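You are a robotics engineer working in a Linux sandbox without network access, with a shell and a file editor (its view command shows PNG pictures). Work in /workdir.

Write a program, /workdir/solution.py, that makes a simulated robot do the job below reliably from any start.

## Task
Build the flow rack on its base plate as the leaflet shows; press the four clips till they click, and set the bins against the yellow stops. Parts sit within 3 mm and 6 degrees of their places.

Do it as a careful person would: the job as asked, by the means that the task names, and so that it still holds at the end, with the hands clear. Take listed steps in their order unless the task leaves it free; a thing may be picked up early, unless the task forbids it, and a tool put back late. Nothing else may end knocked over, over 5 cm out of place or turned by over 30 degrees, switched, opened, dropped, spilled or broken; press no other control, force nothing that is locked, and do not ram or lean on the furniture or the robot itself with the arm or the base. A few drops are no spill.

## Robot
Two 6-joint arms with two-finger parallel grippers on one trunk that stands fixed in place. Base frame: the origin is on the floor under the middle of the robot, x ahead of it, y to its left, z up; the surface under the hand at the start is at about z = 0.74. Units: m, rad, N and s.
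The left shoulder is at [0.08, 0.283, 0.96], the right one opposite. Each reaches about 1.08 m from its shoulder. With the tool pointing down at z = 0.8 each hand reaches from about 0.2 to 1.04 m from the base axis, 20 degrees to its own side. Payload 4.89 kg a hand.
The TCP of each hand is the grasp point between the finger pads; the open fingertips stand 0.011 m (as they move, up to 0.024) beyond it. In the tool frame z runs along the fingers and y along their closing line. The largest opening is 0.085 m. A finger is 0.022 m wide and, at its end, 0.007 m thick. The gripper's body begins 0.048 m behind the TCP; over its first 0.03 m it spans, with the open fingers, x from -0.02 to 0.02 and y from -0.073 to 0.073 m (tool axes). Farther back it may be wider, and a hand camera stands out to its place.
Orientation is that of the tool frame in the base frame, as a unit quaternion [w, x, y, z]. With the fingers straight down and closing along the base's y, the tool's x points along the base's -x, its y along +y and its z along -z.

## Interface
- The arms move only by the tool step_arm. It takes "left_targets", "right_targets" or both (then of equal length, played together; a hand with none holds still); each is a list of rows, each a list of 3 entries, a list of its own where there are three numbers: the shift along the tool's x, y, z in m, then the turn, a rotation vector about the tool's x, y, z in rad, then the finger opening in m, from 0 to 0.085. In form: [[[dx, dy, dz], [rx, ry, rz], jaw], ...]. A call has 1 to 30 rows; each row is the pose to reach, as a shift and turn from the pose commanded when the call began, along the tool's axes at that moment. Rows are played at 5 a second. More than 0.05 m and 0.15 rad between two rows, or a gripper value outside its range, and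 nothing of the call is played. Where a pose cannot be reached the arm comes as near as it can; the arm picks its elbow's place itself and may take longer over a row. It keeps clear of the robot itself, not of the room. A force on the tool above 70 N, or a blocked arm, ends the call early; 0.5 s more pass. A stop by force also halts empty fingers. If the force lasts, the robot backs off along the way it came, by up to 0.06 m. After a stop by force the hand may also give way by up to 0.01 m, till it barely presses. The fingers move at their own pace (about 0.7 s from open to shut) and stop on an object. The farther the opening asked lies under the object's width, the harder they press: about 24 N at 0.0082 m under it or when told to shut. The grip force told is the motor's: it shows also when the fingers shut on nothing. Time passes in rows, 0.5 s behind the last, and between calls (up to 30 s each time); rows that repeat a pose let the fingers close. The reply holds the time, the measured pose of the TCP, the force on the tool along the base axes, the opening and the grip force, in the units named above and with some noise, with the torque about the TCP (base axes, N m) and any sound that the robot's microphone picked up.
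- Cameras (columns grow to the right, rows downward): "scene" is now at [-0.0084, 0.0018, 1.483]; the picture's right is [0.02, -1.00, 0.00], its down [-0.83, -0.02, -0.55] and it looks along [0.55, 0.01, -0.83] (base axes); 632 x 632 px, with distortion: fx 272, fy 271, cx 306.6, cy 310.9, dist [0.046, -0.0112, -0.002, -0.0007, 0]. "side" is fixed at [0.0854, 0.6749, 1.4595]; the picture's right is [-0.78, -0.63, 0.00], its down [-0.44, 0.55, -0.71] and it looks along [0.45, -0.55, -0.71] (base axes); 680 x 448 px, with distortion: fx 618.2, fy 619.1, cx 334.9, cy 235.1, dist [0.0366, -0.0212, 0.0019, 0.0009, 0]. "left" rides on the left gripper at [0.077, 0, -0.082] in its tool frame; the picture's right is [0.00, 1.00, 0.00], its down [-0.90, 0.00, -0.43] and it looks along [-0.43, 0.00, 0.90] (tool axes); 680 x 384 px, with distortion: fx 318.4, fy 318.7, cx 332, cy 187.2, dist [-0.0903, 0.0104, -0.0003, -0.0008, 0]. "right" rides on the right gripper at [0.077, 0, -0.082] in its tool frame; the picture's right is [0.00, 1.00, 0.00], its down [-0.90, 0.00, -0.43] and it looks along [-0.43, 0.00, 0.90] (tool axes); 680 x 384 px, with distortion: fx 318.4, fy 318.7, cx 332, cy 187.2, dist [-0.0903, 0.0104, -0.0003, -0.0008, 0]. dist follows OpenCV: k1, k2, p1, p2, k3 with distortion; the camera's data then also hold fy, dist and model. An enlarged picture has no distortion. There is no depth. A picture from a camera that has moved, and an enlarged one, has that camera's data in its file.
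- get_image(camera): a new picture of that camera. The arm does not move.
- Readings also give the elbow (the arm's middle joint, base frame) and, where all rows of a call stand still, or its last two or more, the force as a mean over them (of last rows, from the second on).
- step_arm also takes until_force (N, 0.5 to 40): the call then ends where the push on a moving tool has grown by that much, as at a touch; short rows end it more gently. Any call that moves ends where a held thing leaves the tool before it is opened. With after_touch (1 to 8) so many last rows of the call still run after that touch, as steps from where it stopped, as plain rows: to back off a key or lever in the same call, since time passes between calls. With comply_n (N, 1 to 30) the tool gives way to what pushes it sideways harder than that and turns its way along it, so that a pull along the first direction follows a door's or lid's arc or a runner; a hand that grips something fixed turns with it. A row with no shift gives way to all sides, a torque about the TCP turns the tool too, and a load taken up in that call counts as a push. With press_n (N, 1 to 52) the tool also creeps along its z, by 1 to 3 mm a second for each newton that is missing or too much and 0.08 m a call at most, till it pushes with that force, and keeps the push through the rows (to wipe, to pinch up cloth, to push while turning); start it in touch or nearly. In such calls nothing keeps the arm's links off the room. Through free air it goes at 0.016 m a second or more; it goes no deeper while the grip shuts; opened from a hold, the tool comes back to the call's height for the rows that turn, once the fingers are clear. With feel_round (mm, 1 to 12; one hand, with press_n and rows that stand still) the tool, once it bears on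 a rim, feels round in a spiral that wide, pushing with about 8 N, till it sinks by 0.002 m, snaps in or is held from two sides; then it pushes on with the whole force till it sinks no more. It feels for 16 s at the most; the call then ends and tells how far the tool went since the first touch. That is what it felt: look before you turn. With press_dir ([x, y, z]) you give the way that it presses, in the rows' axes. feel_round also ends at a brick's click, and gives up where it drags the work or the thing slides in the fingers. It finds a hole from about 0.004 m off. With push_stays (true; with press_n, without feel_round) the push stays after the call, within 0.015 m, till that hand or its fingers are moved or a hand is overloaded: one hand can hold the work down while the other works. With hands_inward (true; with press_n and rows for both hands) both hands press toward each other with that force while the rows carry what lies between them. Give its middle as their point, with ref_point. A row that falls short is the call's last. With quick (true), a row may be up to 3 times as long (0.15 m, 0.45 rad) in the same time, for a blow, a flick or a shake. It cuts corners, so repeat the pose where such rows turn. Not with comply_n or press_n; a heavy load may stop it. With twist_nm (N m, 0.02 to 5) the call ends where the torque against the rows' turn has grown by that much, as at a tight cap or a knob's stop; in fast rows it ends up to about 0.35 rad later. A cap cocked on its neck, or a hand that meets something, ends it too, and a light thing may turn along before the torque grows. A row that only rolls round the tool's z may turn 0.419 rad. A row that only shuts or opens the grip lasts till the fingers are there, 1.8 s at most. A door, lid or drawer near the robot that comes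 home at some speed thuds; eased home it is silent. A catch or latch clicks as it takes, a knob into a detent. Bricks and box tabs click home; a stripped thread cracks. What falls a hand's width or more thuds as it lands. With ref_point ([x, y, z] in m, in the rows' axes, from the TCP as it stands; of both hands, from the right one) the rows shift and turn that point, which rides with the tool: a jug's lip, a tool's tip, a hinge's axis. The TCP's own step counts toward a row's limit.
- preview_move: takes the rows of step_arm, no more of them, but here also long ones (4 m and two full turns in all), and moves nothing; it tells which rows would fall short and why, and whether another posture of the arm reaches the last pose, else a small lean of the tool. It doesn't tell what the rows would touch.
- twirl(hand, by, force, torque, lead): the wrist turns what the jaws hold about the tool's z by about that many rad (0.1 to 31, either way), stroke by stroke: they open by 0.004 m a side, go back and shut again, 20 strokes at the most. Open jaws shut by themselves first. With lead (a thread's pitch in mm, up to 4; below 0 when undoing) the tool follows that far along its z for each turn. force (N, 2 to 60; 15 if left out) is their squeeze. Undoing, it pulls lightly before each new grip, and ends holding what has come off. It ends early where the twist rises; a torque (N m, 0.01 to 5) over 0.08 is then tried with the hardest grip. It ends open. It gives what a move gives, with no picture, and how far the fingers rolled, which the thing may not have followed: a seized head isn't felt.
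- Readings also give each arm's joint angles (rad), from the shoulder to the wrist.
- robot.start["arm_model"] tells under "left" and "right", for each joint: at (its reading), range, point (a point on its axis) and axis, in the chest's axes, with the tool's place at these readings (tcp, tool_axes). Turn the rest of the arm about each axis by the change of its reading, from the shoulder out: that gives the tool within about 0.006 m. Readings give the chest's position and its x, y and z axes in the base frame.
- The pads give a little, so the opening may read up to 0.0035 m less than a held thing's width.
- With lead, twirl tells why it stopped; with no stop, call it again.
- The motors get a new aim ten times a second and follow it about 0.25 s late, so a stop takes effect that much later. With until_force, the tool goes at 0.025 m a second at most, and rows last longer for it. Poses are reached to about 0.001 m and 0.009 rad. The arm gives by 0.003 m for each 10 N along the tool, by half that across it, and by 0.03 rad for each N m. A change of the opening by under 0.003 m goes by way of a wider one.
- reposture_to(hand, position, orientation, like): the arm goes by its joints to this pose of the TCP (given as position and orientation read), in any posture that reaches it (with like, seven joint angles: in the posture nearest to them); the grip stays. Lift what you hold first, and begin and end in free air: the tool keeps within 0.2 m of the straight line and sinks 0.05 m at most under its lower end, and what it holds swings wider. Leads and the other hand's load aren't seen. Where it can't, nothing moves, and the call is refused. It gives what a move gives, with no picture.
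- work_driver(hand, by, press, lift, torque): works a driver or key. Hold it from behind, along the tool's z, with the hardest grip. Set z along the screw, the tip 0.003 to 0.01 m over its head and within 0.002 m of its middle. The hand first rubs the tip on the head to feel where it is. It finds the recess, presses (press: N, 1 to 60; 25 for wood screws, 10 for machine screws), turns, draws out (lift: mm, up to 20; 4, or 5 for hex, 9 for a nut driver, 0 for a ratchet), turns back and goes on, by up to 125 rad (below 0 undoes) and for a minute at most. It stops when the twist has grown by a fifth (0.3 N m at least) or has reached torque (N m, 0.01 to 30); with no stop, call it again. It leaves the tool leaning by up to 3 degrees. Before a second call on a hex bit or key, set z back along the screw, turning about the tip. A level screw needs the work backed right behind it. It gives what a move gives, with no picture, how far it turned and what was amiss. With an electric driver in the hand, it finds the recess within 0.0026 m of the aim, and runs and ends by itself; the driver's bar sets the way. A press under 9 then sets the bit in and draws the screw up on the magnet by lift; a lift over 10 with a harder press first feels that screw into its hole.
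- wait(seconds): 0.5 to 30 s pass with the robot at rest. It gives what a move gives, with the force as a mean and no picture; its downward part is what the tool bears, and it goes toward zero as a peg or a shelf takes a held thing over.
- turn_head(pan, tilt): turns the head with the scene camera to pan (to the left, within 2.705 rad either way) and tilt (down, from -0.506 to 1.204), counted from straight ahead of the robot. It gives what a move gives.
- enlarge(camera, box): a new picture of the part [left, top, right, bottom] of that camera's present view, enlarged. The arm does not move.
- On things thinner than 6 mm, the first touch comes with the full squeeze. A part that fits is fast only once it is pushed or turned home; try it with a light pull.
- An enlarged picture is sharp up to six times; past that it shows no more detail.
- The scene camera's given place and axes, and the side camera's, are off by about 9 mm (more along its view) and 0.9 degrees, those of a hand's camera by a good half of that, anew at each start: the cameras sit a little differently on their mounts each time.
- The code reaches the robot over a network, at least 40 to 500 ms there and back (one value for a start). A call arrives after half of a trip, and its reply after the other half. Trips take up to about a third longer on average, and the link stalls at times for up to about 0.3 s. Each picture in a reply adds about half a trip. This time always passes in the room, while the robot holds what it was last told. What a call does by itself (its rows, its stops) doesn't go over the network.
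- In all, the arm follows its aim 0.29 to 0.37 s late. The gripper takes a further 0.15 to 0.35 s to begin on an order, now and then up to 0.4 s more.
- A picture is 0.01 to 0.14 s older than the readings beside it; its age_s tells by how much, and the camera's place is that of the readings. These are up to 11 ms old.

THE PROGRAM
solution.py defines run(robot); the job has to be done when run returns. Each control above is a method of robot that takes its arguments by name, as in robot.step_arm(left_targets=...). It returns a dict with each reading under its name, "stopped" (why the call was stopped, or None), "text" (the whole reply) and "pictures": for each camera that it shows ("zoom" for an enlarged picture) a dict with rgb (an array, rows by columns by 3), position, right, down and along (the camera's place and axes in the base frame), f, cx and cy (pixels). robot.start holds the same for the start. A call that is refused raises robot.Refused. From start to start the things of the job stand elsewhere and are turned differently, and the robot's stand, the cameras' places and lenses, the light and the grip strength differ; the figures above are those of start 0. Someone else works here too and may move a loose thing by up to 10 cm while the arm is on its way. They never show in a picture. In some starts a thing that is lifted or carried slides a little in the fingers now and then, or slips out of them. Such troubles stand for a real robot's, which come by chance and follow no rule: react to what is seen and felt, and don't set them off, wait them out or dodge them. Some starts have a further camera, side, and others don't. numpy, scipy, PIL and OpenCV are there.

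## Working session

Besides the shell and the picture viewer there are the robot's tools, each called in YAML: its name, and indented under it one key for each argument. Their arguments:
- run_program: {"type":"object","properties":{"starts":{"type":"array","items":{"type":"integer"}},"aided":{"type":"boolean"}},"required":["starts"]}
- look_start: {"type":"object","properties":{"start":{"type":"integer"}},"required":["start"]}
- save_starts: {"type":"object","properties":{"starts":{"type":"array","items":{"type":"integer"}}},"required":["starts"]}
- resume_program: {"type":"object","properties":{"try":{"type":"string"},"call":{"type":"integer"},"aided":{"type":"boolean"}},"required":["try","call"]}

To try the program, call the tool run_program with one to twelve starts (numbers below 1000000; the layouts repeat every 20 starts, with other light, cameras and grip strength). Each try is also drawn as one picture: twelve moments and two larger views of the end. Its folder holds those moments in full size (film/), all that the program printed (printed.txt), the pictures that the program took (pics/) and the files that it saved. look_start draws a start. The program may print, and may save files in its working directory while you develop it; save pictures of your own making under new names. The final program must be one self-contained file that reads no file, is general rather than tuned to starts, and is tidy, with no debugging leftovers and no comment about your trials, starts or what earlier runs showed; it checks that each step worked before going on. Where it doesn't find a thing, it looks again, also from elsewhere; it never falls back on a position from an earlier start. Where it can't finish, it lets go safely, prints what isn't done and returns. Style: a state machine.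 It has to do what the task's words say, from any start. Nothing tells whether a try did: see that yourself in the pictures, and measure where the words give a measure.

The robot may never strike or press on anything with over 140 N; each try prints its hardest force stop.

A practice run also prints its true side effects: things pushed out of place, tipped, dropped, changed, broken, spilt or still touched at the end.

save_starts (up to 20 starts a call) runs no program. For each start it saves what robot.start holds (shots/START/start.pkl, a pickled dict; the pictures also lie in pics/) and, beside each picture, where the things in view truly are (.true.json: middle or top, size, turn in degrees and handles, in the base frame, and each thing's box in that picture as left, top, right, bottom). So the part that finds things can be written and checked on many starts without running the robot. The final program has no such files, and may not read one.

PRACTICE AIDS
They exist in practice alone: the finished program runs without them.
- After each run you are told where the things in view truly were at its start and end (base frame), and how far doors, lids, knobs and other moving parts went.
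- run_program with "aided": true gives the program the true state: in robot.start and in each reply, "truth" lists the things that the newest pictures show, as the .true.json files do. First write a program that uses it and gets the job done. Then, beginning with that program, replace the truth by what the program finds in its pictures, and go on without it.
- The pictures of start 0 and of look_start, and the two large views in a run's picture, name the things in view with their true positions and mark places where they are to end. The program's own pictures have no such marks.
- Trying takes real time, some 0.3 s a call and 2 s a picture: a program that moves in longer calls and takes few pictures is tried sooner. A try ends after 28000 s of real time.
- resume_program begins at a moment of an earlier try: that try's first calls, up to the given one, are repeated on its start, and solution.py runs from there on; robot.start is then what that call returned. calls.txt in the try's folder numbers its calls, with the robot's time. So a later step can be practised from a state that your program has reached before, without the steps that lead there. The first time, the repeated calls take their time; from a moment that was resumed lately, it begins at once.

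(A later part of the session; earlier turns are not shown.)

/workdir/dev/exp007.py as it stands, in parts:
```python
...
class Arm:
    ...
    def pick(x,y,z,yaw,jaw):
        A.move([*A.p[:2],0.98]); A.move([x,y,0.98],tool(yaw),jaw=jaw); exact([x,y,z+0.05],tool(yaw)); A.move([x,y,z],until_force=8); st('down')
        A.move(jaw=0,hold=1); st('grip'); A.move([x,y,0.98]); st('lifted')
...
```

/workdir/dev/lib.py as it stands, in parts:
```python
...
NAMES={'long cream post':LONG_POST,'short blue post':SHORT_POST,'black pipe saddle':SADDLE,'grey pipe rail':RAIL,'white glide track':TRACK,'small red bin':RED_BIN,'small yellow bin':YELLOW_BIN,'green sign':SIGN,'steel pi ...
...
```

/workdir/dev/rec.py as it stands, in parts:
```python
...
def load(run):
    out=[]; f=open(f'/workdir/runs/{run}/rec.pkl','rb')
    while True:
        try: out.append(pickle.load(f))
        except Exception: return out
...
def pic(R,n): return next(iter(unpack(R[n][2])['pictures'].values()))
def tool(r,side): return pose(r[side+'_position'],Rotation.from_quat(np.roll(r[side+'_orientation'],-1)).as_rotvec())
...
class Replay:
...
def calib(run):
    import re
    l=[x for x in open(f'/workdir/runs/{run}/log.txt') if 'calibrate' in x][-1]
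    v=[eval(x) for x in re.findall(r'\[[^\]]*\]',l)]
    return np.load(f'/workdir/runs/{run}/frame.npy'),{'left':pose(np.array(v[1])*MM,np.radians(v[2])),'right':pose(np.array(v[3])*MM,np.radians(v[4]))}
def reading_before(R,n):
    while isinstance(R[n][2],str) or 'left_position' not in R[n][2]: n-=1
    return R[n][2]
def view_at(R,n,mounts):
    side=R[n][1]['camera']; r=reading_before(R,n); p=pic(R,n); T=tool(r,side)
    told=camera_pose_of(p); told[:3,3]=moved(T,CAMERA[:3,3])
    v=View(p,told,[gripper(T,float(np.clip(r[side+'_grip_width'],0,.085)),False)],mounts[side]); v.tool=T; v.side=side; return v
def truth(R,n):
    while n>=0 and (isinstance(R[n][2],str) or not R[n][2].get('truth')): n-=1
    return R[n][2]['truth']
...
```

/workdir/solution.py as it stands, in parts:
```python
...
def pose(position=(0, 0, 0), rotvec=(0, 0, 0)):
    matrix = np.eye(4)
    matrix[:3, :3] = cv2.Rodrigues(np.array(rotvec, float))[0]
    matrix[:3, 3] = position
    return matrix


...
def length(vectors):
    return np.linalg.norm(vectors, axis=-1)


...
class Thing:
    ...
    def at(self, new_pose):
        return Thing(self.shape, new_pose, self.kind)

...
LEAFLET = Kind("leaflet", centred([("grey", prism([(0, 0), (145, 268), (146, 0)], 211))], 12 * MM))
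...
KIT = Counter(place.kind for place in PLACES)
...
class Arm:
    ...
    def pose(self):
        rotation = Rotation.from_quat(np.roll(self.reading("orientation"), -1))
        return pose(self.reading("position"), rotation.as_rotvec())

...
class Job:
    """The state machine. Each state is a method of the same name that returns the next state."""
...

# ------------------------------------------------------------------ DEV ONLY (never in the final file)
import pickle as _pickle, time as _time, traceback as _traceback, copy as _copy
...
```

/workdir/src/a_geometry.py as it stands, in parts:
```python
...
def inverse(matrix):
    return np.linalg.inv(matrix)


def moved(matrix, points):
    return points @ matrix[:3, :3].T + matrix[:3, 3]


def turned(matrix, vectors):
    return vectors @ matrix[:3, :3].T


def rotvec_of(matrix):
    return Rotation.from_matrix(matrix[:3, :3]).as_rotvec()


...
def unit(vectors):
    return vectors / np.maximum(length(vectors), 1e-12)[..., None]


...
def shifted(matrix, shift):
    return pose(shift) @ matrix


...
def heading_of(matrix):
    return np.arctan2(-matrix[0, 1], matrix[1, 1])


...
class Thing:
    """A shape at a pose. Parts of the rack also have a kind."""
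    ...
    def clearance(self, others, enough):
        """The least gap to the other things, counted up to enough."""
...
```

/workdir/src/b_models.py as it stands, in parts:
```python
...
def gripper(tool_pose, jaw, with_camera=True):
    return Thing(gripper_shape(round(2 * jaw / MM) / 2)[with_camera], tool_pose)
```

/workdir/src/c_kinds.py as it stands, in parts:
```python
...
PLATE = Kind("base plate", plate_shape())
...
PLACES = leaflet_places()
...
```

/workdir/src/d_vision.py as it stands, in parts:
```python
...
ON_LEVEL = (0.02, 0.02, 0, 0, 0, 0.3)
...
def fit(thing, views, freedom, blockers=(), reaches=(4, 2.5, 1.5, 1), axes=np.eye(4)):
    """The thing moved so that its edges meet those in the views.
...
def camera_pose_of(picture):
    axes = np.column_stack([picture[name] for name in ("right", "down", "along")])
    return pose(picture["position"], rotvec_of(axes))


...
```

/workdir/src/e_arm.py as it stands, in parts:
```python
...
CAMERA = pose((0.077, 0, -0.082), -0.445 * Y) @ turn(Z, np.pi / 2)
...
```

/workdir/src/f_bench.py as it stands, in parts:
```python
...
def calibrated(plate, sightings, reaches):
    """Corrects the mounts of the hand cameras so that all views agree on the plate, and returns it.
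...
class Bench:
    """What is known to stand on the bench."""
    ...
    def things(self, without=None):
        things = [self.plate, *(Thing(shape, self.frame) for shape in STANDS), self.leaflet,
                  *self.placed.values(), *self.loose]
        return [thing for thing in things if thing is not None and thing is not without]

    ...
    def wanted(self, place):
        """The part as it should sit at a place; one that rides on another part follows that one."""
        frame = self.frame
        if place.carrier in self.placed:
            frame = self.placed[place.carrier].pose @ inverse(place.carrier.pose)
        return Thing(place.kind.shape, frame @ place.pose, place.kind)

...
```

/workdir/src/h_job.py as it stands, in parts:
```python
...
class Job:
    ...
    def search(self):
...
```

```bash
cd /workdir/dev; python3 - <<'EOF'
from rec import *
R=load('008_start5')
for n in (428,429): print(R[n][2]['text'][:1500]); print()
print(R[402][2]['text'])
print([k for k in R[428][2]])
R=load('008_start3')
print([ (n,R[n][0]) for n in range(546,556)])
EOF
python3 rec.py 008_start3 p 519 550 554 557
```

```text
t: 777.2
left_position: [0.3024, 0.6794, 1.1336]
left_orientation: [0.001, -0.435, 0.9, 0.002]
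left_ft_force: [-0.1, 0.6, -0.3]
left_ft_torque: [0.06, -0.03, -0.01]
left_grip_width: 0.0853
left_gripper_force: 0.1
left_joint angles: [-1.206, -0.394, 0.0, 1.908, 1.517, 1.571, -0.305]
left_elbow: [0.0079, 0.2621, 1.3488]
right_position: [0.3489, -0.3397, 0.8638]
right_orientation: [0.0, 0.991, -0.001, 0.131]
right_ft_force: [0.7, 0.2, 0.2]
right_ft_torque: [-0.02, -0.03, -0.01]
right_grip_width: 0.0698
right_gripper_force: 29.1
right_joint angles: [-0.251, -0.435, 0.0, 2.777, 2.597, 1.506, 2.901]
right_elbow: [-0.1118, -0.3683, 1.3433]
right hand out of reach, approached as far as the arm can: row 2 (row 2: the arm would meet the robot's body; short by 0.003 m and 0.0 rad)
right joints allow a turn about the tool's z of: [0.0, -5.934]
chest position: [0.0001, 0.0002, 0.9601]
chest axes: [[1.0, 0.0, 0.0], [0.0, 1.0, 0.0], [0.0, 0.0, 1.0]]
head pan, tilt: [-0.515, 0.963]

t: 778.1
left_position: [0.3023, 0.6794, 1.1336]
left_orientation: [0.001, -0.435, 0.9, 0.002]
left_ft_force: [0.8, -0.2, 0.5]
left_ft_torque: [0.0, 0.01, -0.02]
left_grip_width: 0.0853
left_gripper_force: 0.1
left_joint angles: [-1.206, -0.394, 0.0, 1.908, 1.517, 1.571, -0.305]
left_elbow: [0.0079, 0.2621, 1.3488]
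right_position: [0.349, -0.3397, 0.8639]
right_orientation: [0.0, 0.991, -0.001, 0.131]
right_ft_force: [-0.5, 0.0, -1.0]
right_ft_torque: [0.0, -0.01, -0.01]
right_grip_width: 0.0698
right_gripper_force: 28.6
right_joint angles: [-0.251, -0.435, 0.0, 2.777, 2.597, 1.506, 2.901]
right_elbow: [-0.1118, -0.3683, 1.3433]
right hand out of reach, approached as far as the arm can: row 1 (row 1: the arm would meet the robot's body; short by 0.004 m and 0.0 rad)
right joints allow a turn about the tool's z of: [0.0, -5.934]
chest position: [0.0001, 0.0002, 0.9601]
chest axes: [[1.0, 0.0, 0.0], [0.0, 1.0, 0.0], [0.0, 0.0, 1.0]]
head pan, tilt: [-0.515, 0.963]

left hand would fall short: row 11, 12 (row 11: the arm would meet the other arm; short by 0.085 m and 0.0 rad; no clear posture reaches the last pose from here; it does with the tool turned by [-0.314, 0.367, 0.192] rad about the base axes)
['stopped', 'text', 't', 'left_position', 'left_orientation', 'left_ft_force', 'left_ft_torque', 'left_grip_width', 'left_gripper_force', 'left_joint angles', 'left_elbow', 'right_position', 'right_orientation', 'right_ft_force', 'right_ft_torque', 'right_grip_width', 'right_gripper_force', 'right_joint angles', 'right_elbow', 'right hand out of reach, approached as far as the arm can', "right joints allow a turn about the tool's z of", 'chest position', 'chest axes', 'head pan, tilt', 'truth', 'pictures']
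[(546, 'step_arm'), (547, 'preview_move'), (548, 'step_arm'), (549, 'step_arm'), (550, 'step_arm'), (551, 'enlarge'), (552, 'preview_move'), (553, 'step_arm'), (554, 'enlarge'), (555, 'preview_move')]Traceback (most recent call last):
  File "/workdir/dev/rec.py", line 57, in <module>
    im=pic(R,n)['rgb'].copy(); cv2.putText(im,str(n),(5,20),0,0.7,(255,255,0),2); ims.append(im)
       ~~~^^^^^
  File "/workdir/dev/rec.py", line 11, in pic
    def pic(R,n): return next(iter(unpack(R[n][2])['pictures'].values()))
                         ~~~~^^^^^^^^^^^^^^^^^^^^^^^^^^^^^^^^^^^^^^^^^^^^
StopIteration
```

```bash
cd /workdir/dev; python3 - <<'EOF'
from rec import *
R=load('008_start3')
print([n for n in range(480,580) if R[n][0]=='enlarge'])
print(pic(R,519)['rgb'].shape)
EOF
python3 rec.py 008_start3 p 519 505 551 554
```

```text
[480, 485, 491, 493, 501, 504, 505, 510, 519, 526, 533, 539, 551, 554, 558, 564, 571, 575, 578]
(385, 680, 3)
```

View /tmp/a.png

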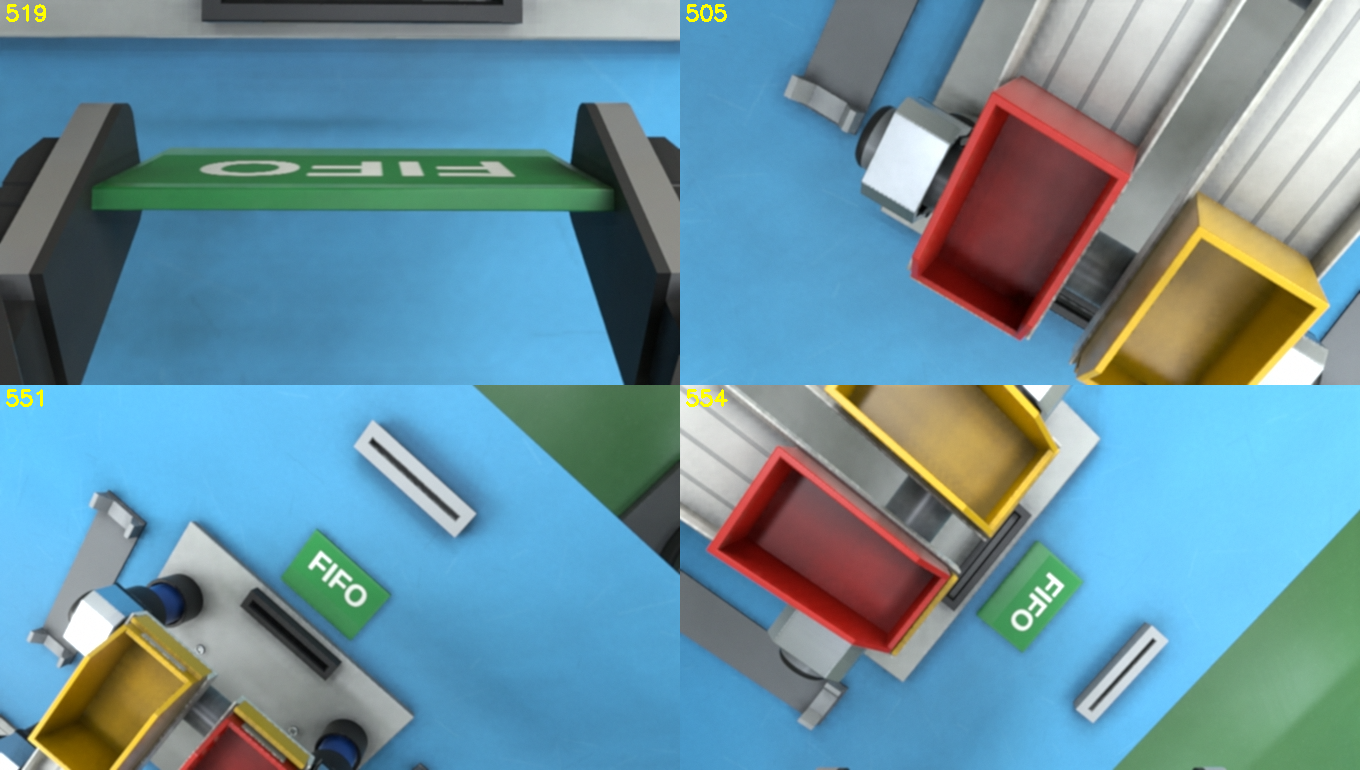

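```bash
cd /workdir/dev; python3 - <<'EOF'
from rec import *
for run,ns in (('008_start3',(480,505,519,526,539,551,571)),('008_start8',(360,376,394,412,430,441)),('008_start1',(341,425,446,465,525))):
    R=load(run); F,M=calib(run); print(run,F[:3,3],np.degrees(heading_of(F)))
    for n in ns:
        print(n,[(t['name'].split()[-1],*(moved(inverse(F),np.array(t['centre']))*1000).round(1).tolist()) for t in truth(R,n) if any(k in t['name'] for k in ('track','bin','sign','rail'))])
R=load('008_start3'); F,M=calib('008_start3')
b=Bench(Thing(PLATE.shape,F,PLATE))
for p in PLACES[:-1]: b.placed[p]=b.wanted(p)
for n in (523,530,536,543):
    T=tool(R[n][2],'right'); g=gripper(T,0.07)
    print(n,(moved(inverse(F),T[:3,3])*1000).round(1),turned(inverse(F),T[:3,0]).round(2),[(t.kind.name,round(g.clearance([t],0.01)*1000,1)) for t in b.things() if t.kind and g.clearance([t],0.01)<0.01]); print(R[n][2]['stopped'])
EOF
```

```text
008_start3 [ 0.6612 -0.0308  0.7398] 45.03948873749916
480 [('rail', 64.7, -0.0, 121.2), ('rail', -64.7, 0.8, 96.2), ('track', -3.8, 36.1, 122.2), ('bin', -59.0, 36.1, 136.2), ('track', -3.2, -38.2, 122.2), ('bin', -59.0, -37.4, 136.2), ('sign', -240.0, -0.5, 26.2)]
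505 [('rail', 64.7, -0.0, 121.2), ('rail', -64.7, 0.8, 96.2), ('track', -3.8, 36.1, 122.2), ('bin', -57.6, 36.1, 136.2), ('track', -3.2, -38.2, 122.2), ('bin', -59.0, -37.4, 136.2), ('sign', -240.0, -0.5, 26.2)]
519 [('rail', 64.7, -0.0, 121.2), ('rail', -64.7, 0.8, 96.2), ('track', -3.8, 36.1, 122.2), ('bin', -57.6, 36.1, 136.2), ('track', -3.2, -38.2, 122.2), ('bin', -59.0, -37.4, 136.2), ('sign', -140.3, 0.1, 101.2)]
526 [('rail', 64.7, -0.0, 121.2), ('rail', -64.7, 0.8, 96.2), ('track', -3.8, 36.1, 122.2), ('bin', -57.6, 36.1, 136.2), ('track', -3.2, -38.2, 122.2), ('bin', -59.0, -37.4, 136.2), ('sign', -139.6, 0.8, 102.2)]
539 [('rail', 64.7, -0.0, 121.2), ('rail', -64.7, 0.8, 96.2), ('track', -3.8, 36.1, 122.2), ('bin', -57.6, 36.1, 136.2), ('track', -3.2, -38.2, 122.2), ('bin', -59.0, -37.4, 136.2), ('sign', -140.3, 1.5, 102.2)]
551 [('rail', 64.7, -0.0, 121.2), ('rail', -64.7, 0.8, 96.2), ('track', -3.8, 36.1, 122.2), ('bin', -57.6, 36.1, 136.2), ('track', -3.2, -38.2, 122.2), ('bin', -59.0, -37.4, 136.2), ('sign', -150.9, 0.8, 1.2)]
571 [('rail', 64.0, -0.7, 121.2), ('rail', -64.7, 0.8, 96.2), ('track', -3.8, 36.1, 122.2), ('bin', -57.6, 36.1, 136.2), ('track', -3.9, -37.5, 122.2), ('bin', -59.8, -38.1, 136.2), ('sign', -150.9, 0.8, 1.2)]
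008_start8 [0.662  0.0395 0.7397] 44.9444764243043
360 [('rail', -64.7, 0.3, 96.3), ('rail', 66.1, -0.3, 121.3), ('track', -1.8, 36.4, 122.3), ('bin', -151.2, 239.2, 21.3), ('track', -8.6, -250.7, 19.3), ('bin', -151.5, -235.2, 21.3), ('sign', -240.1, 0.1, 26.3)]
376 [('rail', -64.7, 0.3, 96.3), ('rail', 66.1, -0.3, 121.3), ('track', -2.5, 35.7, 122.3), ('bin', -151.2, 239.2, 21.3), ('track', -1.7, -37.1, 122.3), ('bin', -151.5, -235.2, 21.3), ('sign', -240.1, 0.1, 26.3)]
394 [('rail', -64.7, 0.3, 96.3), ('rail', 64.7, -0.3, 121.3), ('track', -2.5, 35.7, 122.3), ('bin', -151.2, 239.2, 21.3), ('track', -2.4, -37.8, 122.3), ('bin', -57.6, -37.9, 136.3), ('sign', -240.1, 0.1, 26.3)]
412 [('rail', -64.7, 0.3, 96.3), ('rail', 64.7, -0.3, 121.3), ('track', -3.9, 35.7, 122.3), ('bin', -59.1, 35.7, 136.3), ('track', -2.4, -37.8, 122.3), ('bin', -59.0, -37.9, 136.3), ('sign', -240.1, 0.1, 26.3)]
430 [('rail', -64.7, 0.3, 96.3), ('rail', 64.7, -0.3, 121.3), ('track', -3.9, 35.7, 122.3), ('bin', -59.1, 35.7, 136.3), ('track', -2.4, -37.8, 122.3), ('bin', -59.0, -37.9, 136.3), ('sign', -105.7, 0.3, 31.3)]
441 [('rail', -64.7, 0.3, 96.3), ('rail', 64.7, -0.3, 121.3), ('track', -3.9, 35.7, 122.3), ('bin', -59.1, 35.7, 136.3), ('track', -2.4, -37.8, 122.3), ('bin', -59.0, -37.9, 136.3), ('sign', -105.7, 0.3, 31.3)]
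008_start1 [0.7678 0.0755 0.7404] 45.02892982267344
341 [('rail', 64.8, -0.6, 120.6), ('rail', -64.6, -1.2, 95.6), ('track', -3.0, 36.2, 121.6), ('bin', -135.1, 243.5, 20.6), ('track', -8.8, -235.3, 18.6), ('bin', -168.6, -264.9, 20.6), ('sign', -240.6, -0.4, 25.6)]
425 [('rail', 65.6, 0.1, 120.6), ('rail', -64.6, -1.2, 95.6), ('track', -2.3, 35.5, 121.6), ('bin', -135.1, 243.5, 20.6), ('track', -2.3, -38.0, 121.6), ('bin', -168.6, -264.9, 20.6), ('sign', -240.6, -0.4, 25.6)]
446 [('rail', 64.1, 0.1, 120.6), ('rail', -64.6, -1.2, 95.6), ('track', -3.7, 35.5, 121.6), ('bin', -135.1, 243.5, 20.6), ('track', -3.8, -36.6, 121.6), ('bin', -58.9, -36.6, 135.6), ('sign', -240.6, -0.4, 25.6)]
465 [('rail', 64.1, 0.1, 120.6), ('rail', -65.3, -1.9, 95.6), ('track', -3.7, 35.5, 121.6), ('bin', -59.6, 34.8, 135.6), ('track', -3.8, -36.6, 121.6), ('bin', -58.9, -36.6, 135.6), ('sign', -240.6, -0.4, 25.6)]
525 [('rail', 64.1, 0.1, 120.6), ('rail', -66.0, -1.2, 95.6), ('track', -4.4, 36.2, 121.6), ('bin', -59.6, 36.3, 135.6), ('track', -3.8, -36.6, 121.6), ('bin', -60.3, -36.6, 135.6), ('sign', -107.0, 0.2, 30.6)]
523 [-109.9    0.6   56. ] [0.86 0.   0.51] []
stopped in row 4 (right hand): the force on the tool changed by as much as was asked; the commanded pose now lies on the row's line, as far along as the tool got
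530 [-109.4    0.6   56.1] [0.86 0.   0.51] []
stopped in row 4 (right hand): the force on the tool changed by as much as was asked; the commanded pose now lies on the row's line, as far along as the tool got
536 [-108.6    1.6   57.8] [0.86 0.   0.52] []
stopped in row 4 (right hand): the force on the tool changed by as much as was asked; the commanded pose now lies on the row's line, as far along as the tool got
543 [-111.1    0.3   55.8] [ 0.86 -0.    0.52] []
stopped in row 4 (right hand): the force on the tool changed by as much as was asked; the commanded pose now lies on the row's line, as far along as the tool got
```

```bash
cd /workdir/dev; python3 - <<'EOF'
from rec import *
R=load('008_start3'); F,M=calib('008_start3')
for n in (519,551,505,480):
    p=pic(R,n); v=view_at(R,n,M)
    print(n,R[n][1],p['f'],p['cx'],p['cy'],np.degrees(rotvec_of(inverse(v.tool@CAMERA)@camera_pose_of(p))),1000*moved(inverse(v.tool),np.array(p['position'])),[k for k in p])
l=R[0][2]['pictures']['right']; print({k:l[k] for k in l if k!='rgb'})
import re
for run in ('008_start1','008_start3','008_start5','008_start8'):
    arm=None; out={'left':[],'right':[]}
    for l in open(f'../runs/{run}/log.txt'):
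        if 'calibrate' in l: print(l[25:].strip())
        m=re.search(r'\) (left|right) ',l)
        if 'choose' in l and m: arm=m[1]
        if 'inhand' in l and float(l.split(' s')[-1])>.7: out[arm].append(eval(re.search(r'\[[^\]]*\]',l)[0]))
    print(run,{a:(len(v),np.median(v,0)) for a,v in out.items() if v})
EOF
```

```text
519 {'camera': 'right', 'box': [192, 231, 449, 299]} 819.8 370.9 -12.2 [-0.0506 -0.0474  0.0607] [ 76.8375   0.0842 -80.7019] ['position', 'right', 'down', 'along', 'f', 'cx', 'cy', 'age_s', 'rgb']
551 {'camera': 'right', 'box': [221, 0, 461, 239]} 491.9 324.5 303.3 [-0.0178  0.0556  0.0622] [ 76.7896   0.0185 -81.0809] ['position', 'right', 'down', 'along', 'f', 'cx', 'cy', 'age_s', 'rgb']
505 {'camera': 'right', 'box': [239, 39, 405, 222]} 654.5 361.1 312.6 [-0.0253 -0.1162  0.0349] [ 77.1378   0.295  -80.7847] ['position', 'right', 'down', 'along', 'f', 'cx', 'cy', 'age_s', 'rgb']
480 {'camera': 'right', 'box': [270, 69, 381, 181]} 1077.8 362.2 405.8 [-0.0018 -0.0455  0.0069] [ 77.1415   0.2023 -81.2588] ['position', 'right', 'down', 'along', 'f', 'cx', 'cy', 'age_s', 'rgb']
{'position': array([ 0.5426, -0.3   ,  1.1127]), 'right': array([0.0015, 1.    , 0.0013]), 'down': array([ 0.9033, -0.0018,  0.4291]), 'along': array([ 0.4291,  0.0006, -0.9033]), 'f': 318.4, 'cx': 332.0, 'cy': 187.2, 'fy': 318.7, 'dist': array([-0.0903,  0.0104, -0.0003, -0.0008,  0.    ]), 'model': 'radial', 'age_s': 0.024}
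ibrateplate [767.8, 75.5, 740.4] 45.03 s0.87 [-2.6, -5.7, -0.9] [-0.7, 0.5, -0.3] [1.1, -3.9, -3.0] [-0.1, -0.2, -0.0]
008_start1 {'left': (13, array([-0.1,  0.5, -0.3])), 'right': (11, array([ 0.2,  0.7, -0.4]))}
ibrateplate [661.2, -30.8, 739.8] 45.04 s0.90 [2.2, -3.5, 3.1] [0.0, 0.4, 0.2] [3.1, 0.9, -8.3] [-0.4, 0.2, -0.1]
008_start3 {'left': (7, array([ 0.1,  0.2, -0.3])), 'right': (24, array([-0.35,  0.95, -0.2 ]))}
ibrateplate [496.3, -338.9, 739.3] 0.02 s0.88 [-2.8, -1.7, -8.0] [-0.3, 0.6, -0.1] [-0.0, -0.3, 10.3] [-0.0, -0.3, -0.1]
008_start5 {'right': (15, array([ 0.3,  0.6, -0.3]))}
ibrateplate [662.0, 39.5, 739.7] 44.94 s0.92 [1.4, -1.9, 3.9] [0.3, 0.1, -0.1] [-0.7, 0.1, 7.3] [-0.4, -0.5, 0.6]
008_start8 {'left': (3, array([ 0.2,  0.7, -0.8])), 'right': (10, array([ 0.05,  0.4 , -0.3 ]))}
```

```bash
cd /workdir/dev; cat > harvest.py <<'EOF'
"""replay a run with its own solution.py, record per-state snapshots (call no, state, plan, load, bench) as plain data"""
import sys,pickle,io,contextlib,numpy as np
from rec import load,Replay,Stop
def harvest(run):
    R=load(run); src=open(f'/workdir/runs/{run}/solution.py').read(); src=src[:src.index('# ------------------------------------------------------------------ DEV ONLY')]
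    import types; m=types.ModuleType('sol'); sys.modules['sol']=m; exec(src,m.__dict__)
    rob=Replay(R,10**9); job=m.Job(rob); out=[]
    th=lambda t:t and (t.kind.name,t.pose.copy(),t.score)
    def snap():
        b,p=job.bench,job.plan
        return dict(n=rob.n,side=job.arm.side,tool=job.arm.pose,load=th(job.load),place=job.place and m.PLACES.index(job.place),
          loose=b and [th(t) for t in b.loose],placed=b and {m.PLACES.index(q):th(t) for q,t in b.placed.items()},leaflet=b and th(b.leaflet),
          plan=p and dict(part=th(p.part),hold=p.hold.pose,width=p.hold.width,pick=p.pick.tool,put=p.put.tool,put_part=p.put.part_pose,to_place=bool(p.target.place)))
    def wrap(name):
        fn=getattr(job,name)
        def st():
            a=snap()
            try: return fn()
            finally: out.append((name,a,snap()))
        setattr(job,name,st)
    for s in m.State:
        if s.name!='END': wrap(s.name.lower())
    try:
        with contextlib.redirect_stdout(io.StringIO()): job.run()
    except Stop: print('stopped at',rob.n,'of',len(R))
    pickle.dump(out,open(f'/workdir/runs/{run}/states.pkl','wb'))
for r in sys.argv[1:]: harvest(r)
EOF
export OMP_NUM_THREADS=1; time ( (python3 harvest.py 008_start1 008_start5 &  python3 harvest.py 008_start3 008_start8; wait) )
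cat >> rec.py <<'EOF'
KINDS={k.name:k for k in [*KIT,LEAFLET,PLATE]}
def TH(t): return t and Thing(KINDS[t[0]].shape,t[1],KINDS[t[0]],t[2])
def states(run): return pickle.load(open(f'/workdir/runs/{run}/states.pkl','rb'))
def bench_of(s,F):
    b=Bench(Thing(PLATE.shape,F,PLATE)); b.loose=[TH(t) for t in s['loose']]; b.placed={PLACES[i]:TH(t) for i,t in s['placed'].items()}; b.leaflet=TH(s['leaflet']); return b
def true_of(R,n,t,lim=0.015):
    c=[np.array(x['centre']) for x in truth(R,n) if NAMES.get(x['name']) is t.kind]
    c=[x for x in c if length(x-t.position)<lim]
    return min(c,key=lambda x:length(x-t.position)) if c else None
EOF
cat > t10.py <<'EOF'
from rec import *
for run in sys.argv[1:]:
    R=load(run); S=states(run); A={}
    for name,a,b in S:
        if name=='align' and b['load']:
            T=b['tool']; l=TH(b['load']); t=true_of(R,b['n'],l.at(T@l.pose))
            if t is not None:
                A.setdefault((b['side'],'inhand fit-true'),[]).append(1000*(l.position-moved(inverse(T),t)))
                A.setdefault((b['side'],'inhand true-nominal'),[]).append(1000*(moved(inverse(T),t)-TH(a['load']).position))
                A.setdefault((b['side'],'cam told-tool, base'),[]).append(1000*(pic(R,b['n'])['position']-moved(T,CAMERA[:3,3])))
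        if name=='approach':
            T=b['tool']; l=TH(b['plan']['part']); t=true_of(R,b['n'],l)
            if t is not None:
                A.setdefault((b['side'],'approach fit-true'),[]).append(1000*turned(inverse(T),l.position-t))
                A.setdefault((b['side'],'approach fit-true, base'),[]).append(1000*(l.position-t))
    for k in sorted(A): print(run,k,len(A[k]),np.median(A[k],0).round(2),(1.48*np.median(abs(A[k]-np.median(A[k],0)),0)).round(2))
EOF
python3 t10.py 008_start1 008_start3 008_start5 008_start8
```

```text
Still running in the background as job /tmp/bash_jobs.1000/85531ed079de (pid 2797).
```

```bash
cat /tmp/bash_jobs.1000/85531ed079de/stdout /tmp/bash_jobs.1000/85531ed079de/stderr; ps aux | grep python | head; ls /workdir/runs/008*/states.pkl; free -m
```

```text
agent     2824  0.0  0.0   4320  2648 ?        S    15:50   0:00 grep python
/workdir/runs/008_start1/states.pkl
/workdir/runs/008_start3/states.pkl
/workdir/runs/008_start8/states.pkl
               total        used        free      shared  buff/cache   available
Mem:            3984         962        2990          13         255        3022
Swap:              0           0           0
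```

```bash
cat /tmp/bash_jobs.1000/85531ed079de/stdout /tmp/bash_jobs.1000/85531ed079de/stderr; cd /workdir; for r in runs/008*; do awk '{for(i=1;i<=4;i++) if($i ~ /^c[0-9]/) s+=substr($i,2)} END{print s}' $r/log.txt; done
```

```text
008_start1 ('left', 'approach fit-true') 12 [-0.28  0.73 -0.32] [0.27 0.47 0.18]
008_start1 ('left', 'approach fit-true, base') 12 [-0.07  0.76  0.38] [0.42 0.46 0.15]
008_start1 ('left', 'cam told-tool, base') 13 [ 0.53 -0.99 -0.64] [0.08 0.17 0.23]
008_start1 ('left', 'inhand fit-true') 13 [-0.4   0.26 -0.96] [1.01 0.45 0.76]
008_start1 ('left', 'inhand true-nominal') 13 [ 0.11 -0.05  0.58] [0.45 0.48 0.59]
008_start1 ('right', 'approach fit-true') 12 [ 0.    0.62 -0.38] [0.38 0.38 0.  ]
008_start1 ('right', 'approach fit-true, base') 12 [-0.41  0.6   0.38] [0.31 0.48 0.  ]
008_start1 ('right', 'cam told-tool, base') 12 [ 0.4  -0.07 -1.35] [0.05 0.18 0.1 ]
008_start1 ('right', 'inhand fit-true') 12 [-0.11  0.61 -1.1 ] [0.64 0.37 0.78]
008_start1 ('right', 'inhand true-nominal') 12 [0.33 0.04 0.5 ] [0.19 0.54 0.45]
008_start3 ('left', 'approach fit-true') 8 [0.8  0.25 0.24] [0.44 0.49 0.73]
008_start3 ('left', 'approach fit-true, base') 8 [-0.57  0.76 -0.24] [0.49 0.17 0.74]
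008_start3 ('left', 'cam told-tool, base') 7 [ 0.66 -0.59 -0.52] [0.17 0.17 0.22]
008_start3 ('left', 'inhand fit-true') 7 [ 1.41  0.22 -0.38] [0.61 0.37 0.36]
008_start3 ('left', 'inhand true-nominal') 7 [-0.69 -0.02 -0.14] [0.67 0.15 0.45]
008_start3 ('right', 'approach fit-true') 20 [0.49 0.95 0.31] [1.05 0.24 0.21]
008_start3 ('right', 'approach fit-true, base') 20 [-1.07 -0.34 -0.3 ] [1.59 1.34 0.09]
008_start3 ('right', 'cam told-tool, base') 24 [ 0.33  0.06 -1.07] [0.15 0.18 0.21]
008_start3 ('right', 'inhand fit-true') 24 [-0.49  1.04  0.12] [0.52 0.46 0.72]
008_start3 ('right', 'inhand true-nominal') 24 [ 0.02 -0.3  -0.17] [1.07 0.36 0.5 ]
008_start5 ('right', 'approach fit-true') 19 [0.12 0.63 0.66] [0.59 0.48 0.16]
008_start5 ('right', 'approach fit-true, base') 19 [ 0.18  0.67 -0.65] [0.37 0.44 0.  ]
008_start5 ('right', 'cam told-tool, base') 19 [ 0.24  0.37 -1.31] [0.23 0.2  0.21]
008_start5 ('right', 'inhand fit-true') 19 [0.35 0.6  0.15] [0.65 0.18 1.08]
008_start5 ('right', 'inhand true-nominal') 19 [ 0.07 -0.14 -0.55] [0.34 0.38 0.71]
008_start8 ('left', 'approach fit-true') 4 [-0.84  0.48  0.3 ] [0.29 0.23 0.  ]
008_start8 ('left', 'approach fit-true, base') 4 [ 0.84 -0.03 -0.3 ] [0.27 0.25 0.  ]
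008_start8 ('left', 'cam told-tool, base') 3 [-0.39  0.57 -0.84] [0.02 0.19 0.13]
008_start8 ('left', 'inhand fit-true') 3 [-0.87  0.25 -0.62] [0.39 0.05 0.08]
008_start8 ('left', 'inhand true-nominal') 3 [ 0.87  0.32 -0.1 ] [1.41 0.19 0.01]
008_start8 ('right', 'approach fit-true') 13 [-0.1   0.11  0.3 ] [0.47 0.3  0.  ]
008_start8 ('right', 'approach fit-true, base') 13 [-0.19  0.19 -0.3 ] [0.34 0.44 0.  ]
008_start8 ('right', 'cam told-tool, base') 13 [-0.21 -0.   -1.2 ] [0.29 0.22 0.15]
008_start8 ('right', 'inhand fit-true') 13 [ 0.3   0.46 -0.1 ] [0.53 0.42 0.94]
008_start8 ('right', 'inhand true-nominal') 13 [-0.06 -0.09 -0.06] [0.56 0.33 0.37]

real	12m19.127s
user	15m10.402s
sys	0m1.432s
237.9
117.4
468
67.4
```

```bash
cd /workdir/dev; python3 - <<'EOF'
from rec import *
for run in ('008_start3','008_start1'):
    R=load(run)
    for n in range(4,34):
        if R[n][0]=='enlarge' and R[n][1]['camera']!='scene':
            s=R[n][1]['camera']; T=tool(reading_before(R,n),s); p=pic(R,n)
            print(n,s,(1000*(p['position']-moved(T,CAMERA[:3,3]))).round(1),np.degrees(rotvec_of(camera_pose_of(p)@inverse(T@CAMERA))).round(2),p['f'])
    prev=None;k=0
    for n,(nm,kw,r) in enumerate(R):
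        if nm=='step_arm':
            s='left' if 'left_targets' in kw else 'right'
            if prev and prev[0]!=s and k<6:
                k+=1;a,b=tool(prev[1],prev[0]),tool(r,prev[0]); print('creep',prev[0],(1000*(b-a)[:3,3]).round(1),np.degrees(rotvec_of(b@inverse(a))).round(2))
            prev=(s,r)
EOF
```

```text
8 left [ 0.9 -0.7 -0.2] [ 0.17  0.07 -0.07] 510.2
11 left [ 0.7 -0.6 -0.4] [ 0.08  0.09 -0.11] 486.6
14 left [ 0.5 -0.6 -0.5] [ 0.13  0.08 -0.11] 467.0
17 left [ 1.  -0.6 -0.5] [ 0.02  0.08 -0.03] 493.1
22 right [ 0.3 -0.  -1.2] [ 0.    0.05 -0.06] 452.6
25 right [ 0.5  0.1 -1.3] [ 0.11  0.13 -0.08] 481.6
28 right [-0.  -0.1 -1.3] [ 0.06  0.01 -0.02] 487.5
31 right [-0.  -0.3 -0.9] [ 0.04  0.03 -0.12] 483.8
creep left [0.  0.1 0.1] [ 0. -0.  0.]
creep right [ 0.  -0.1  0. ] [-0.1   0.05 -0.  ]
creep left [ 0.  -0.1  0. ] [-0.  0.  0.]
creep right [-0.1  0.   0.1] [-0.   -0.   -0.15]
creep left [ 0.1 -0.1  0.1] [ 0. -0. -0.]
creep right [-0.1  0.   0. ] [ 0.  0. -0.]
8 left [ 0.7 -0.6 -0.6] [ 0.1   0.08 -0.03] 450.8
11 left [ 0.7 -0.9 -0.8] [ 0.15  0.02 -0.03] 476.9
14 left [ 0.5 -1.  -0.6] [ 0.07 -0.05 -0.08] 450.8
17 left [ 0.2 -0.7 -0.7] [ 0.09  0.05 -0.1 ] 461.6
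23 right [ 0.5 -0.1 -1.1] [ 0.18  0.01 -0.06] 456.7
26 right [ 0.5 -0.1 -1.3] [0.15 0.07 0.01] 483.6
29 right [ 0.5 -0.1 -1.1] [ 0.14  0.   -0.07] 503.7
32 right [ 0.2 -0.  -1.3] [ 0.04 -0.05 -0.08] 490.2
creep left [0.1 0.  0. ] [ 0.   -0.   -0.15]
creep right [0.2 0.2 0.1] [-0.1   0.05  0.  ]
creep left [-0.1  0.   0.1] [-0.  0. -0.]
creep right [0.1 0.1 0. ] [-0. -0.  0.]
creep left [-0.5  0.4 -0.1] [-0.  0. -0.]
creep right [0.1 0.1 0. ] [ 0. -0.  0.]
```

```bash
cd /workdir/dev; cat > t11.py <<'EOF'
from rec import *
class A: pass
def mk(R,n,M,mode):
    v=view_at(R,n,M); p=pic(R,n)
    if mode=='told': v.told_pose=camera_pose_of(p)
    if mode=='tool': v.told_pose=v.tool@CAMERA
    v.pose=v.told_pose@M[v.side]; return v
for run in sys.argv[1:]:
  R=load(run); S=states(run); F,M0=calib(run)
  for mode in ('mixed','told'):
    arms={s:A() for s in M0}
    for s in M0: arms[s].mount=M0[s]
    a,b=[(a['n'],b['n']) for nm,a,b in S if nm=='calibrate'][0]
    V=[mk(R,n,M0,mode) for n in range(a+1,b+1) if R[n][0]=='enlarge']
    pl=calibrated(Thing(PLATE.shape,F,PLATE),[(arms[v.side],v,F) for v in V],(2,1,0.7)); M={s:arms[s].mount for s in arms}
    print(run,mode,(pl.position*1000).round(1),round(pl.score,3),[(M[s][:3,3]*1000).round(1) for s in M])
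    print('   per-view resid',[(1000*(fit(pl,[v],(.02,.02,0,0,0,.1),reaches=(1.5,1)).position-pl.position))[:2].round(1).tolist() for v in V])
    D={}
    for name,a,b in S:
        if name=='align' and b['load'] and b['load'][0] in ('saddle','clip','red bin','yellow bin','sign'):
            v=mk(R,b['n'],M,mode); T=b['tool']; l=TH(b['load']); l=l.at(T@l.pose); t=true_of(R,b['n'],l)
            if t is not None:
                l=fit(l,[v],(.01,.01,.01,0,.3,.02),reaches=(2,1.2,.7),axes=T); D.setdefault((b['side'],'inhand'),[]).append(1000*turned(inverse(T),l.position-t))
        if name=='approach':
            T=b['tool']; l=TH(b['plan']['part']); t=true_of(R,b['n'],l)
            if t is not None and t[2]<0.8:
                v=mk(R,b['n'],M,mode); l=fit(l.at(shifted(l.pose,(pl.position-F[:3,3])*Z)),[v],ON_LEVEL)
                D.setdefault((b['side'],'appr'),[]).append(1000*turned(inverse(T),l.position-t))
    for k in sorted(D): print('   ',k,len(D[k]),np.median(D[k],0).round(2),np.std(D[k],0).round(2))
EOF
export OMP_NUM_THREADS=1; python3 t11.py 008_start1 008_start5 > /tmp/o1 & python3 t11.py 008_start3 008_start8 > /tmp/o2; wait; cat /tmp/o1 /tmp/o2
```

```text
008_start1 mixed [767.8  75.5 740.4] 0.874 [array([-2.6, -5.8, -0.9]), array([ 1.1, -3.9, -3. ])]
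   per-view resid [[-0.2, -0.3], [-0.1, 0.0], [0.1, 0.2], [0.0, -0.1], [-0.0, 0.1], [0.2, -0.0], [-0.0, 0.1], [0.1, -0.1]]
    ('left', 'appr') 8 [-0.12  0.47 -0.37] [0.31 0.36 0.26]
    ('left', 'inhand') 10 [-0.51  0.52 -0.64] [1.42 0.53 2.52]
    ('right', 'appr') 11 [ 0.02  0.54 -0.37] [0.28 0.37 0.15]
    ('right', 'inhand') 5 [-0.55  0.63 -0.01] [0.42 0.33 0.54]
008_start1 told [767.8  75.  741.3] 0.871 [array([-3.1, -5.8, -2.6]), array([ 1.1, -2.5, -4.9])]
   per-view resid [[0.2, -0.2], [-0.1, -0.2], [0.1, -0.0], [-0.1, -0.1], [0.1, 0.2], [0.1, -0.1], [-0.3, 0.0], [0.1, 0.4]]
    ('left', 'appr') 8 [-0.14  0.17 -1.28] [0.55 0.43 0.26]
    ('left', 'inhand') 10 [-0.25  0.14 -1.53] [0.82 0.74 2.08]
    ('right', 'appr') 11 [-0.15  0.54 -1.28] [0.27 0.33 0.14]
    ('right', 'inhand') 5 [-0.87  0.66 -0.79] [0.49 0.55 0.78]
008_start5 mixed [ 496.3 -338.9  739.4] 0.885 [array([-2.8, -1.7, -8. ]), array([-0. , -0.3, 10.3])]
   per-view resid [[0.0, -0.1], [-0.2, -0.2], [0.0, -0.0], [-0.1, 0.2], [0.0, 0.1], [0.2, -0.2], [0.0, 0.3], [0.1, -0.1]]
    ('right', 'appr') 16 [0.18 0.64 0.64] [0.4  0.51 0.25]
    ('right', 'inhand') 11 [0.45 0.61 0.22] [0.91 0.21 0.79]
008_start5 told [ 497.  -338.5  738.2] 0.861 [array([-1.7, -2.1, -7.9]), array([-0.1,  1.1, 10.6])]
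   per-view resid [[0.6, 0.4], [0.1, -0.1], [0.4, -0.0], [0.2, -0.2], [-0.3, -0.2], [-0.1, -0.1], [-0.1, 0.2], [-0.4, 0.2]]
    ('right', 'appr') 16 [-1.    0.89  1.75] [0.53 0.7  0.25]
    ('right', 'inhand') 11 [-1.13  0.66  1.13] [1.09 0.34 0.82]
008_start3 mixed [661.2 -30.8 739.8] 0.903 [array([ 2.2, -3.5,  3.1]), array([ 3.1,  0.8, -8.3])]
   per-view resid [[-0.1, 0.1], [-0.0, -0.2], [0.1, 0.1], [-0.2, -0.0], [0.1, 0.1], [0.1, -0.1], [0.1, -0.0], [-0.0, -0.0]]
    ('left', 'appr') 7 [0.66 0.26 0.24] [0.37 0.37 0.35]
    ('left', 'inhand') 3 [ 0.53  0.27 -0.37] [0.25 0.24 0.63]
    ('right', 'appr') 10 [0.19 0.92 0.24] [0.32 0.44 0.03]
    ('right', 'inhand') 20 [-0.68  1.06  0.17] [0.45 0.35 0.56]
008_start3 told [661.7 -31.2 739.9] 0.891 [array([ 2.1, -3.4,  2.3]), array([ 2.9,  1.2, -9.3])]
   per-view resid [[0.3, -0.1], [-0.0, -0.2], [0.1, 0.1], [0.2, -0.2], [-0.2, 0.0], [-0.0, -0.1], [-0.1, 0.1], [-0.5, 0.4]]
    ('left', 'appr') 7 [0.12 0.24 0.09] [0.29 0.35 0.35]
    ('left', 'inhand') 3 [ 0.07 -0.04 -0.51] [0.29 0.51 0.72]
    ('right', 'appr') 10 [0.02 0.75 0.09] [0.31 0.29 0.11]
    ('right', 'inhand') 20 [-0.73  0.88  0.3 ] [0.44 0.35 0.5 ]
008_start8 mixed [662.   39.5 739.7] 0.924 [array([ 1.4, -1.9,  3.9]), array([-0.7,  0.1,  7.3])]
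   per-view resid [[0.1, -0.0], [-0.1, 0.2], [-0.0, -0.0], [0.2, -0.0], [-0.1, -0.0], [0.0, 0.1], [-0.0, 0.0], [-0.1, -0.1]]
    ('left', 'appr') 4 [-0.85  0.49  0.3 ] [0.26 0.23 0.22]
    ('left', 'inhand') 2 [-1.14  0.25 -0.59] [0.54 0.03 0.05]
    ('right', 'appr') 13 [-0.09  0.11  0.31] [0.37 0.32 0.56]
    ('right', 'inhand') 6 [-0.41  0.54 -0.09] [0.59 0.4  0.49]
008_start8 told [662.   39.9 738.1] 0.906 [array([ 2. , -2. ,  4.9]), array([-0.6, -0.6,  8.1])]
   per-view resid [[-0.3, 0.6], [0.3, 0.1], [-0.0, -0.1], [-0.2, 0.2], [-0.1, -0.2], [0.1, -0.1], [-0.0, 0.3], [0.0, -0.3]]
    ('left', 'appr') 4 [-0.43  0.95  1.94] [0.3  0.33 0.22]
    ('left', 'inhand') 2 [-0.59  0.9   1.17] [0.33 0.25 0.07]
    ('right', 'appr') 13 [0.01 0.4  1.94] [0.53 0.38 0.55]
    ('right', 'inhand') 6 [0.02 0.63 1.53] [0.84 0.36 0.45]
```

```bash
cd /workdir/dev; sed -i "s/    if mode=='tool': .*/    if isinstance(mode,float): v.centre=v.centre+mode/; s/for mode in ('mixed','told')/for mode in (-0.5,0.5)/; /per-view resid/d" t11.py
export OMP_NUM_THREADS=1; python3 t11.py 008_start1 008_start5 > /tmp/o1 & python3 t11.py 008_start3 008_start8 > /tmp/o2; wait; cat /tmp/o1 /tmp/o2 | cut -c1-75
```

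```text
008_start1 -0.5 [767.8  75.5 740.3] 0.873 [array([-3. , -6. , -0.8]), array
    ('left', 'appr') 8 [ 0.03  0.43 -0.31] [0.33 0.35 0.25]
    ('left', 'inhand') 10 [-0.53  0.25 -0.21] [1.41 0.52 2.46]
    ('right', 'appr') 11 [-0.05  0.4  -0.31] [0.27 0.36 0.15]
    ('right', 'inhand') 5 [-0.6   0.35 -0.  ] [0.43 0.36 0.52]
008_start1 0.5 [767.7  75.5 740.4] 0.873 [array([-2.3, -5.5, -1.1]), array(
    ('left', 'appr') 8 [-0.26  0.51 -0.45] [0.3  0.39 0.27]
    ('left', 'inhand') 10 [-0.6   0.78 -0.92] [1.39 0.53 2.49]
    ('right', 'appr') 11 [ 0.    0.72 -0.45] [0.3  0.39 0.15]
    ('right', 'inhand') 5 [-0.56  0.91 -0.18] [0.44 0.33 0.61]
008_start5 -0.5 [ 496.3 -338.9  739.4] 0.885 [array([-3.2, -1.9, -7.9]), ar
    ('right', 'appr') 16 [0.33 0.42 0.65] [0.39 0.5  0.26]
    ('right', 'inhand') 11 [0.62 0.27 0.41] [0.72 0.25 0.62]
008_start5 0.5 [ 496.4 -338.9  739.4] 0.885 [array([-2.4, -1.4, -8.1]), arr
    ('right', 'appr') 16 [0.01 0.86 0.65] [0.41 0.53 0.24]
    ('right', 'inhand') 11 [0.28 0.97 0.04] [0.92 0.21 0.8 ]
008_start3 -0.5 [661.3 -30.8 739.7] 0.904 [array([ 1.8, -3.7,  3.2]), array
    ('left', 'appr') 7 [0.85 0.06 0.28] [0.38 0.38 0.35]
    ('left', 'inhand') 3 [ 0.78 -0.03 -0.13] [0.28 0.24 0.68]
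    ('right', 'appr') 10 [0.16 0.73 0.28] [0.32 0.44 0.01]
    ('right', 'inhand') 20 [-0.74  0.8   0.33] [0.44 0.36 0.57]
008_start3 0.5 [661.2 -30.8 739.8] 0.903 [array([ 2.5, -3.2,  2.9]), array(
    ('left', 'appr') 7 [0.47 0.46 0.2 ] [0.37 0.37 0.35]
    ('left', 'inhand') 3 [ 0.33  0.54 -0.58] [0.25 0.27 0.67]
    ('right', 'appr') 10 [0.21 1.07 0.2 ] [0.33 0.45 0.04]
    ('right', 'inhand') 20 [-0.63  1.32 -0.01] [0.45 0.34 0.54]
008_start8 -0.5 [662.   39.5 739.7] 0.925 [array([ 1.1, -2.2,  4. ]), array
    ('left', 'appr') 4 [-0.68  0.28  0.33] [0.27 0.23 0.22]
    ('left', 'inhand') 2 [-1.   -0.04 -0.37] [0.52 0.02 0.04]
    ('right', 'appr') 13 [-0.14 -0.06  0.34] [0.37 0.33 0.56]
    ('right', 'inhand') 6 [-0.37  0.3   0.05] [0.6 0.4 0.5]
008_start8 0.5 [662.   39.5 739.7] 0.922 [array([ 1.8, -1.7,  3.8]), array(
    ('left', 'appr') 4 [-0.99  0.7   0.26] [0.26 0.23 0.22]
    ('left', 'inhand') 2 [-1.27  0.52 -0.82] [0.54 0.02 0.04]
    ('right', 'appr') 13 [-0.13  0.16  0.27] [0.37 0.33 0.55]
    ('right', 'inhand') 6 [-0.46  0.78 -0.18] [0.53 0.45 0.39]
```

```bash
cd /workdir/dev; cat > t12.py <<'EOF'
from rec import *
rows=[]
for run in sys.argv[1:]:
    R=load(run); cmd={s:tool(R[0][2],s) for s in ('left','right')}; last={s:np.zeros(3) for s in cmd}; k=0
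    for n,(nm,kw,r) in enumerate(R):
        if nm!='step_arm' or isinstance(r,str): continue
        s='left' if 'left_targets' in kw else 'right'; row=kw[s+'_targets'][-1]; T=tool(r,s)
        if r['stopped'] or 'out of reach' in r['text']: cmd[s]=T; last[s]=None; continue
        new=cmd[s]@pose(row[0],row[1]); d=(new-cmd[s])[:3,3]*1000; e=(T-new)[:3,3]*1000; cmd[s]=new
        still=kw[s+'_targets'][-1]==kw[s+'_targets'][-2]
        if last[s] is not None and still: rows.append((*d,*last[s],*e,'until_force' in kw))
        if run.endswith('8') and 28<n<66 and s=='left': print(n,d.round(1),e.round(1),np.degrees(rotvec_of(T@inverse(new))).round(2),still)
        last[s]=e if still else None
A=np.array(rows); L=length(A[:,:3]); de=A[:,6:9]-A[:,3:6]
for a,b in ((0,.05),(.05,3),(3,15),(15,45),(45,80),(80,130)):
    m=(L>=a)&(L<b); print(a,b,m.sum(),np.sqrt(np.median(de[m]**2,0)/.455).round(2),'along',np.median(np.sum(de[m]*unit(A[m,:3]),1)).round(2))
EOF
python3 t12.py 008_start1 008_start3 008_start5 008_start8
```

```text
52 [ 340.4 -408.4  -69. ] [-0.2  1.1 -0.2] [ 0.01 -0.17 -0.12] True
56 [ -77.1 -152.9 -137.1] [ 0.5 -1.   0.3] [0.16 0.04 0.04] True
58 [ 0.5  2.3 -0.8] [-0.2 -0.2 -0.9] [-0.04  0.2  -0.18] True
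59 [  0.9  -0.8 -63.8] [-0.6 -0.4  0. ] [-0.23 -0.11  0.19] True
60 [  0.    0.2 -35.9] [-0.2 -0.   0.4] [ 0.11 -0.19  0.09] True
61 [-0. -0.  0.] [-0.2 -0.1  0.4] [-0.06  0.09  0.09] True
62 [82.8 25.8 57.2] [-0.3  0.6  1. ] [ 0.15 -0.05 -0.02] True
64 [  0.5  -1.2 -22.1] [-1.1 -0.2 -0.1] [-0.07 -0.03  0.08] True
65 [0.9 0.9 1.1] [-1.  -0.4  0.4] [0.17 0.06 0.18] True
0 0.05 159 [0.   0.   0.15] along -0.0
0.05 3 280 [0.51 0.48 0.51] along 0.25
3 15 27 [0.87 0.85 0.61] along 0.25
15 45 225 [0.62 0.53 0.56] along 0.0
45 80 126 [0.51 0.59 0.72] along -0.11
80 130 136 [0.75 0.79 0.59] along -0.04
```

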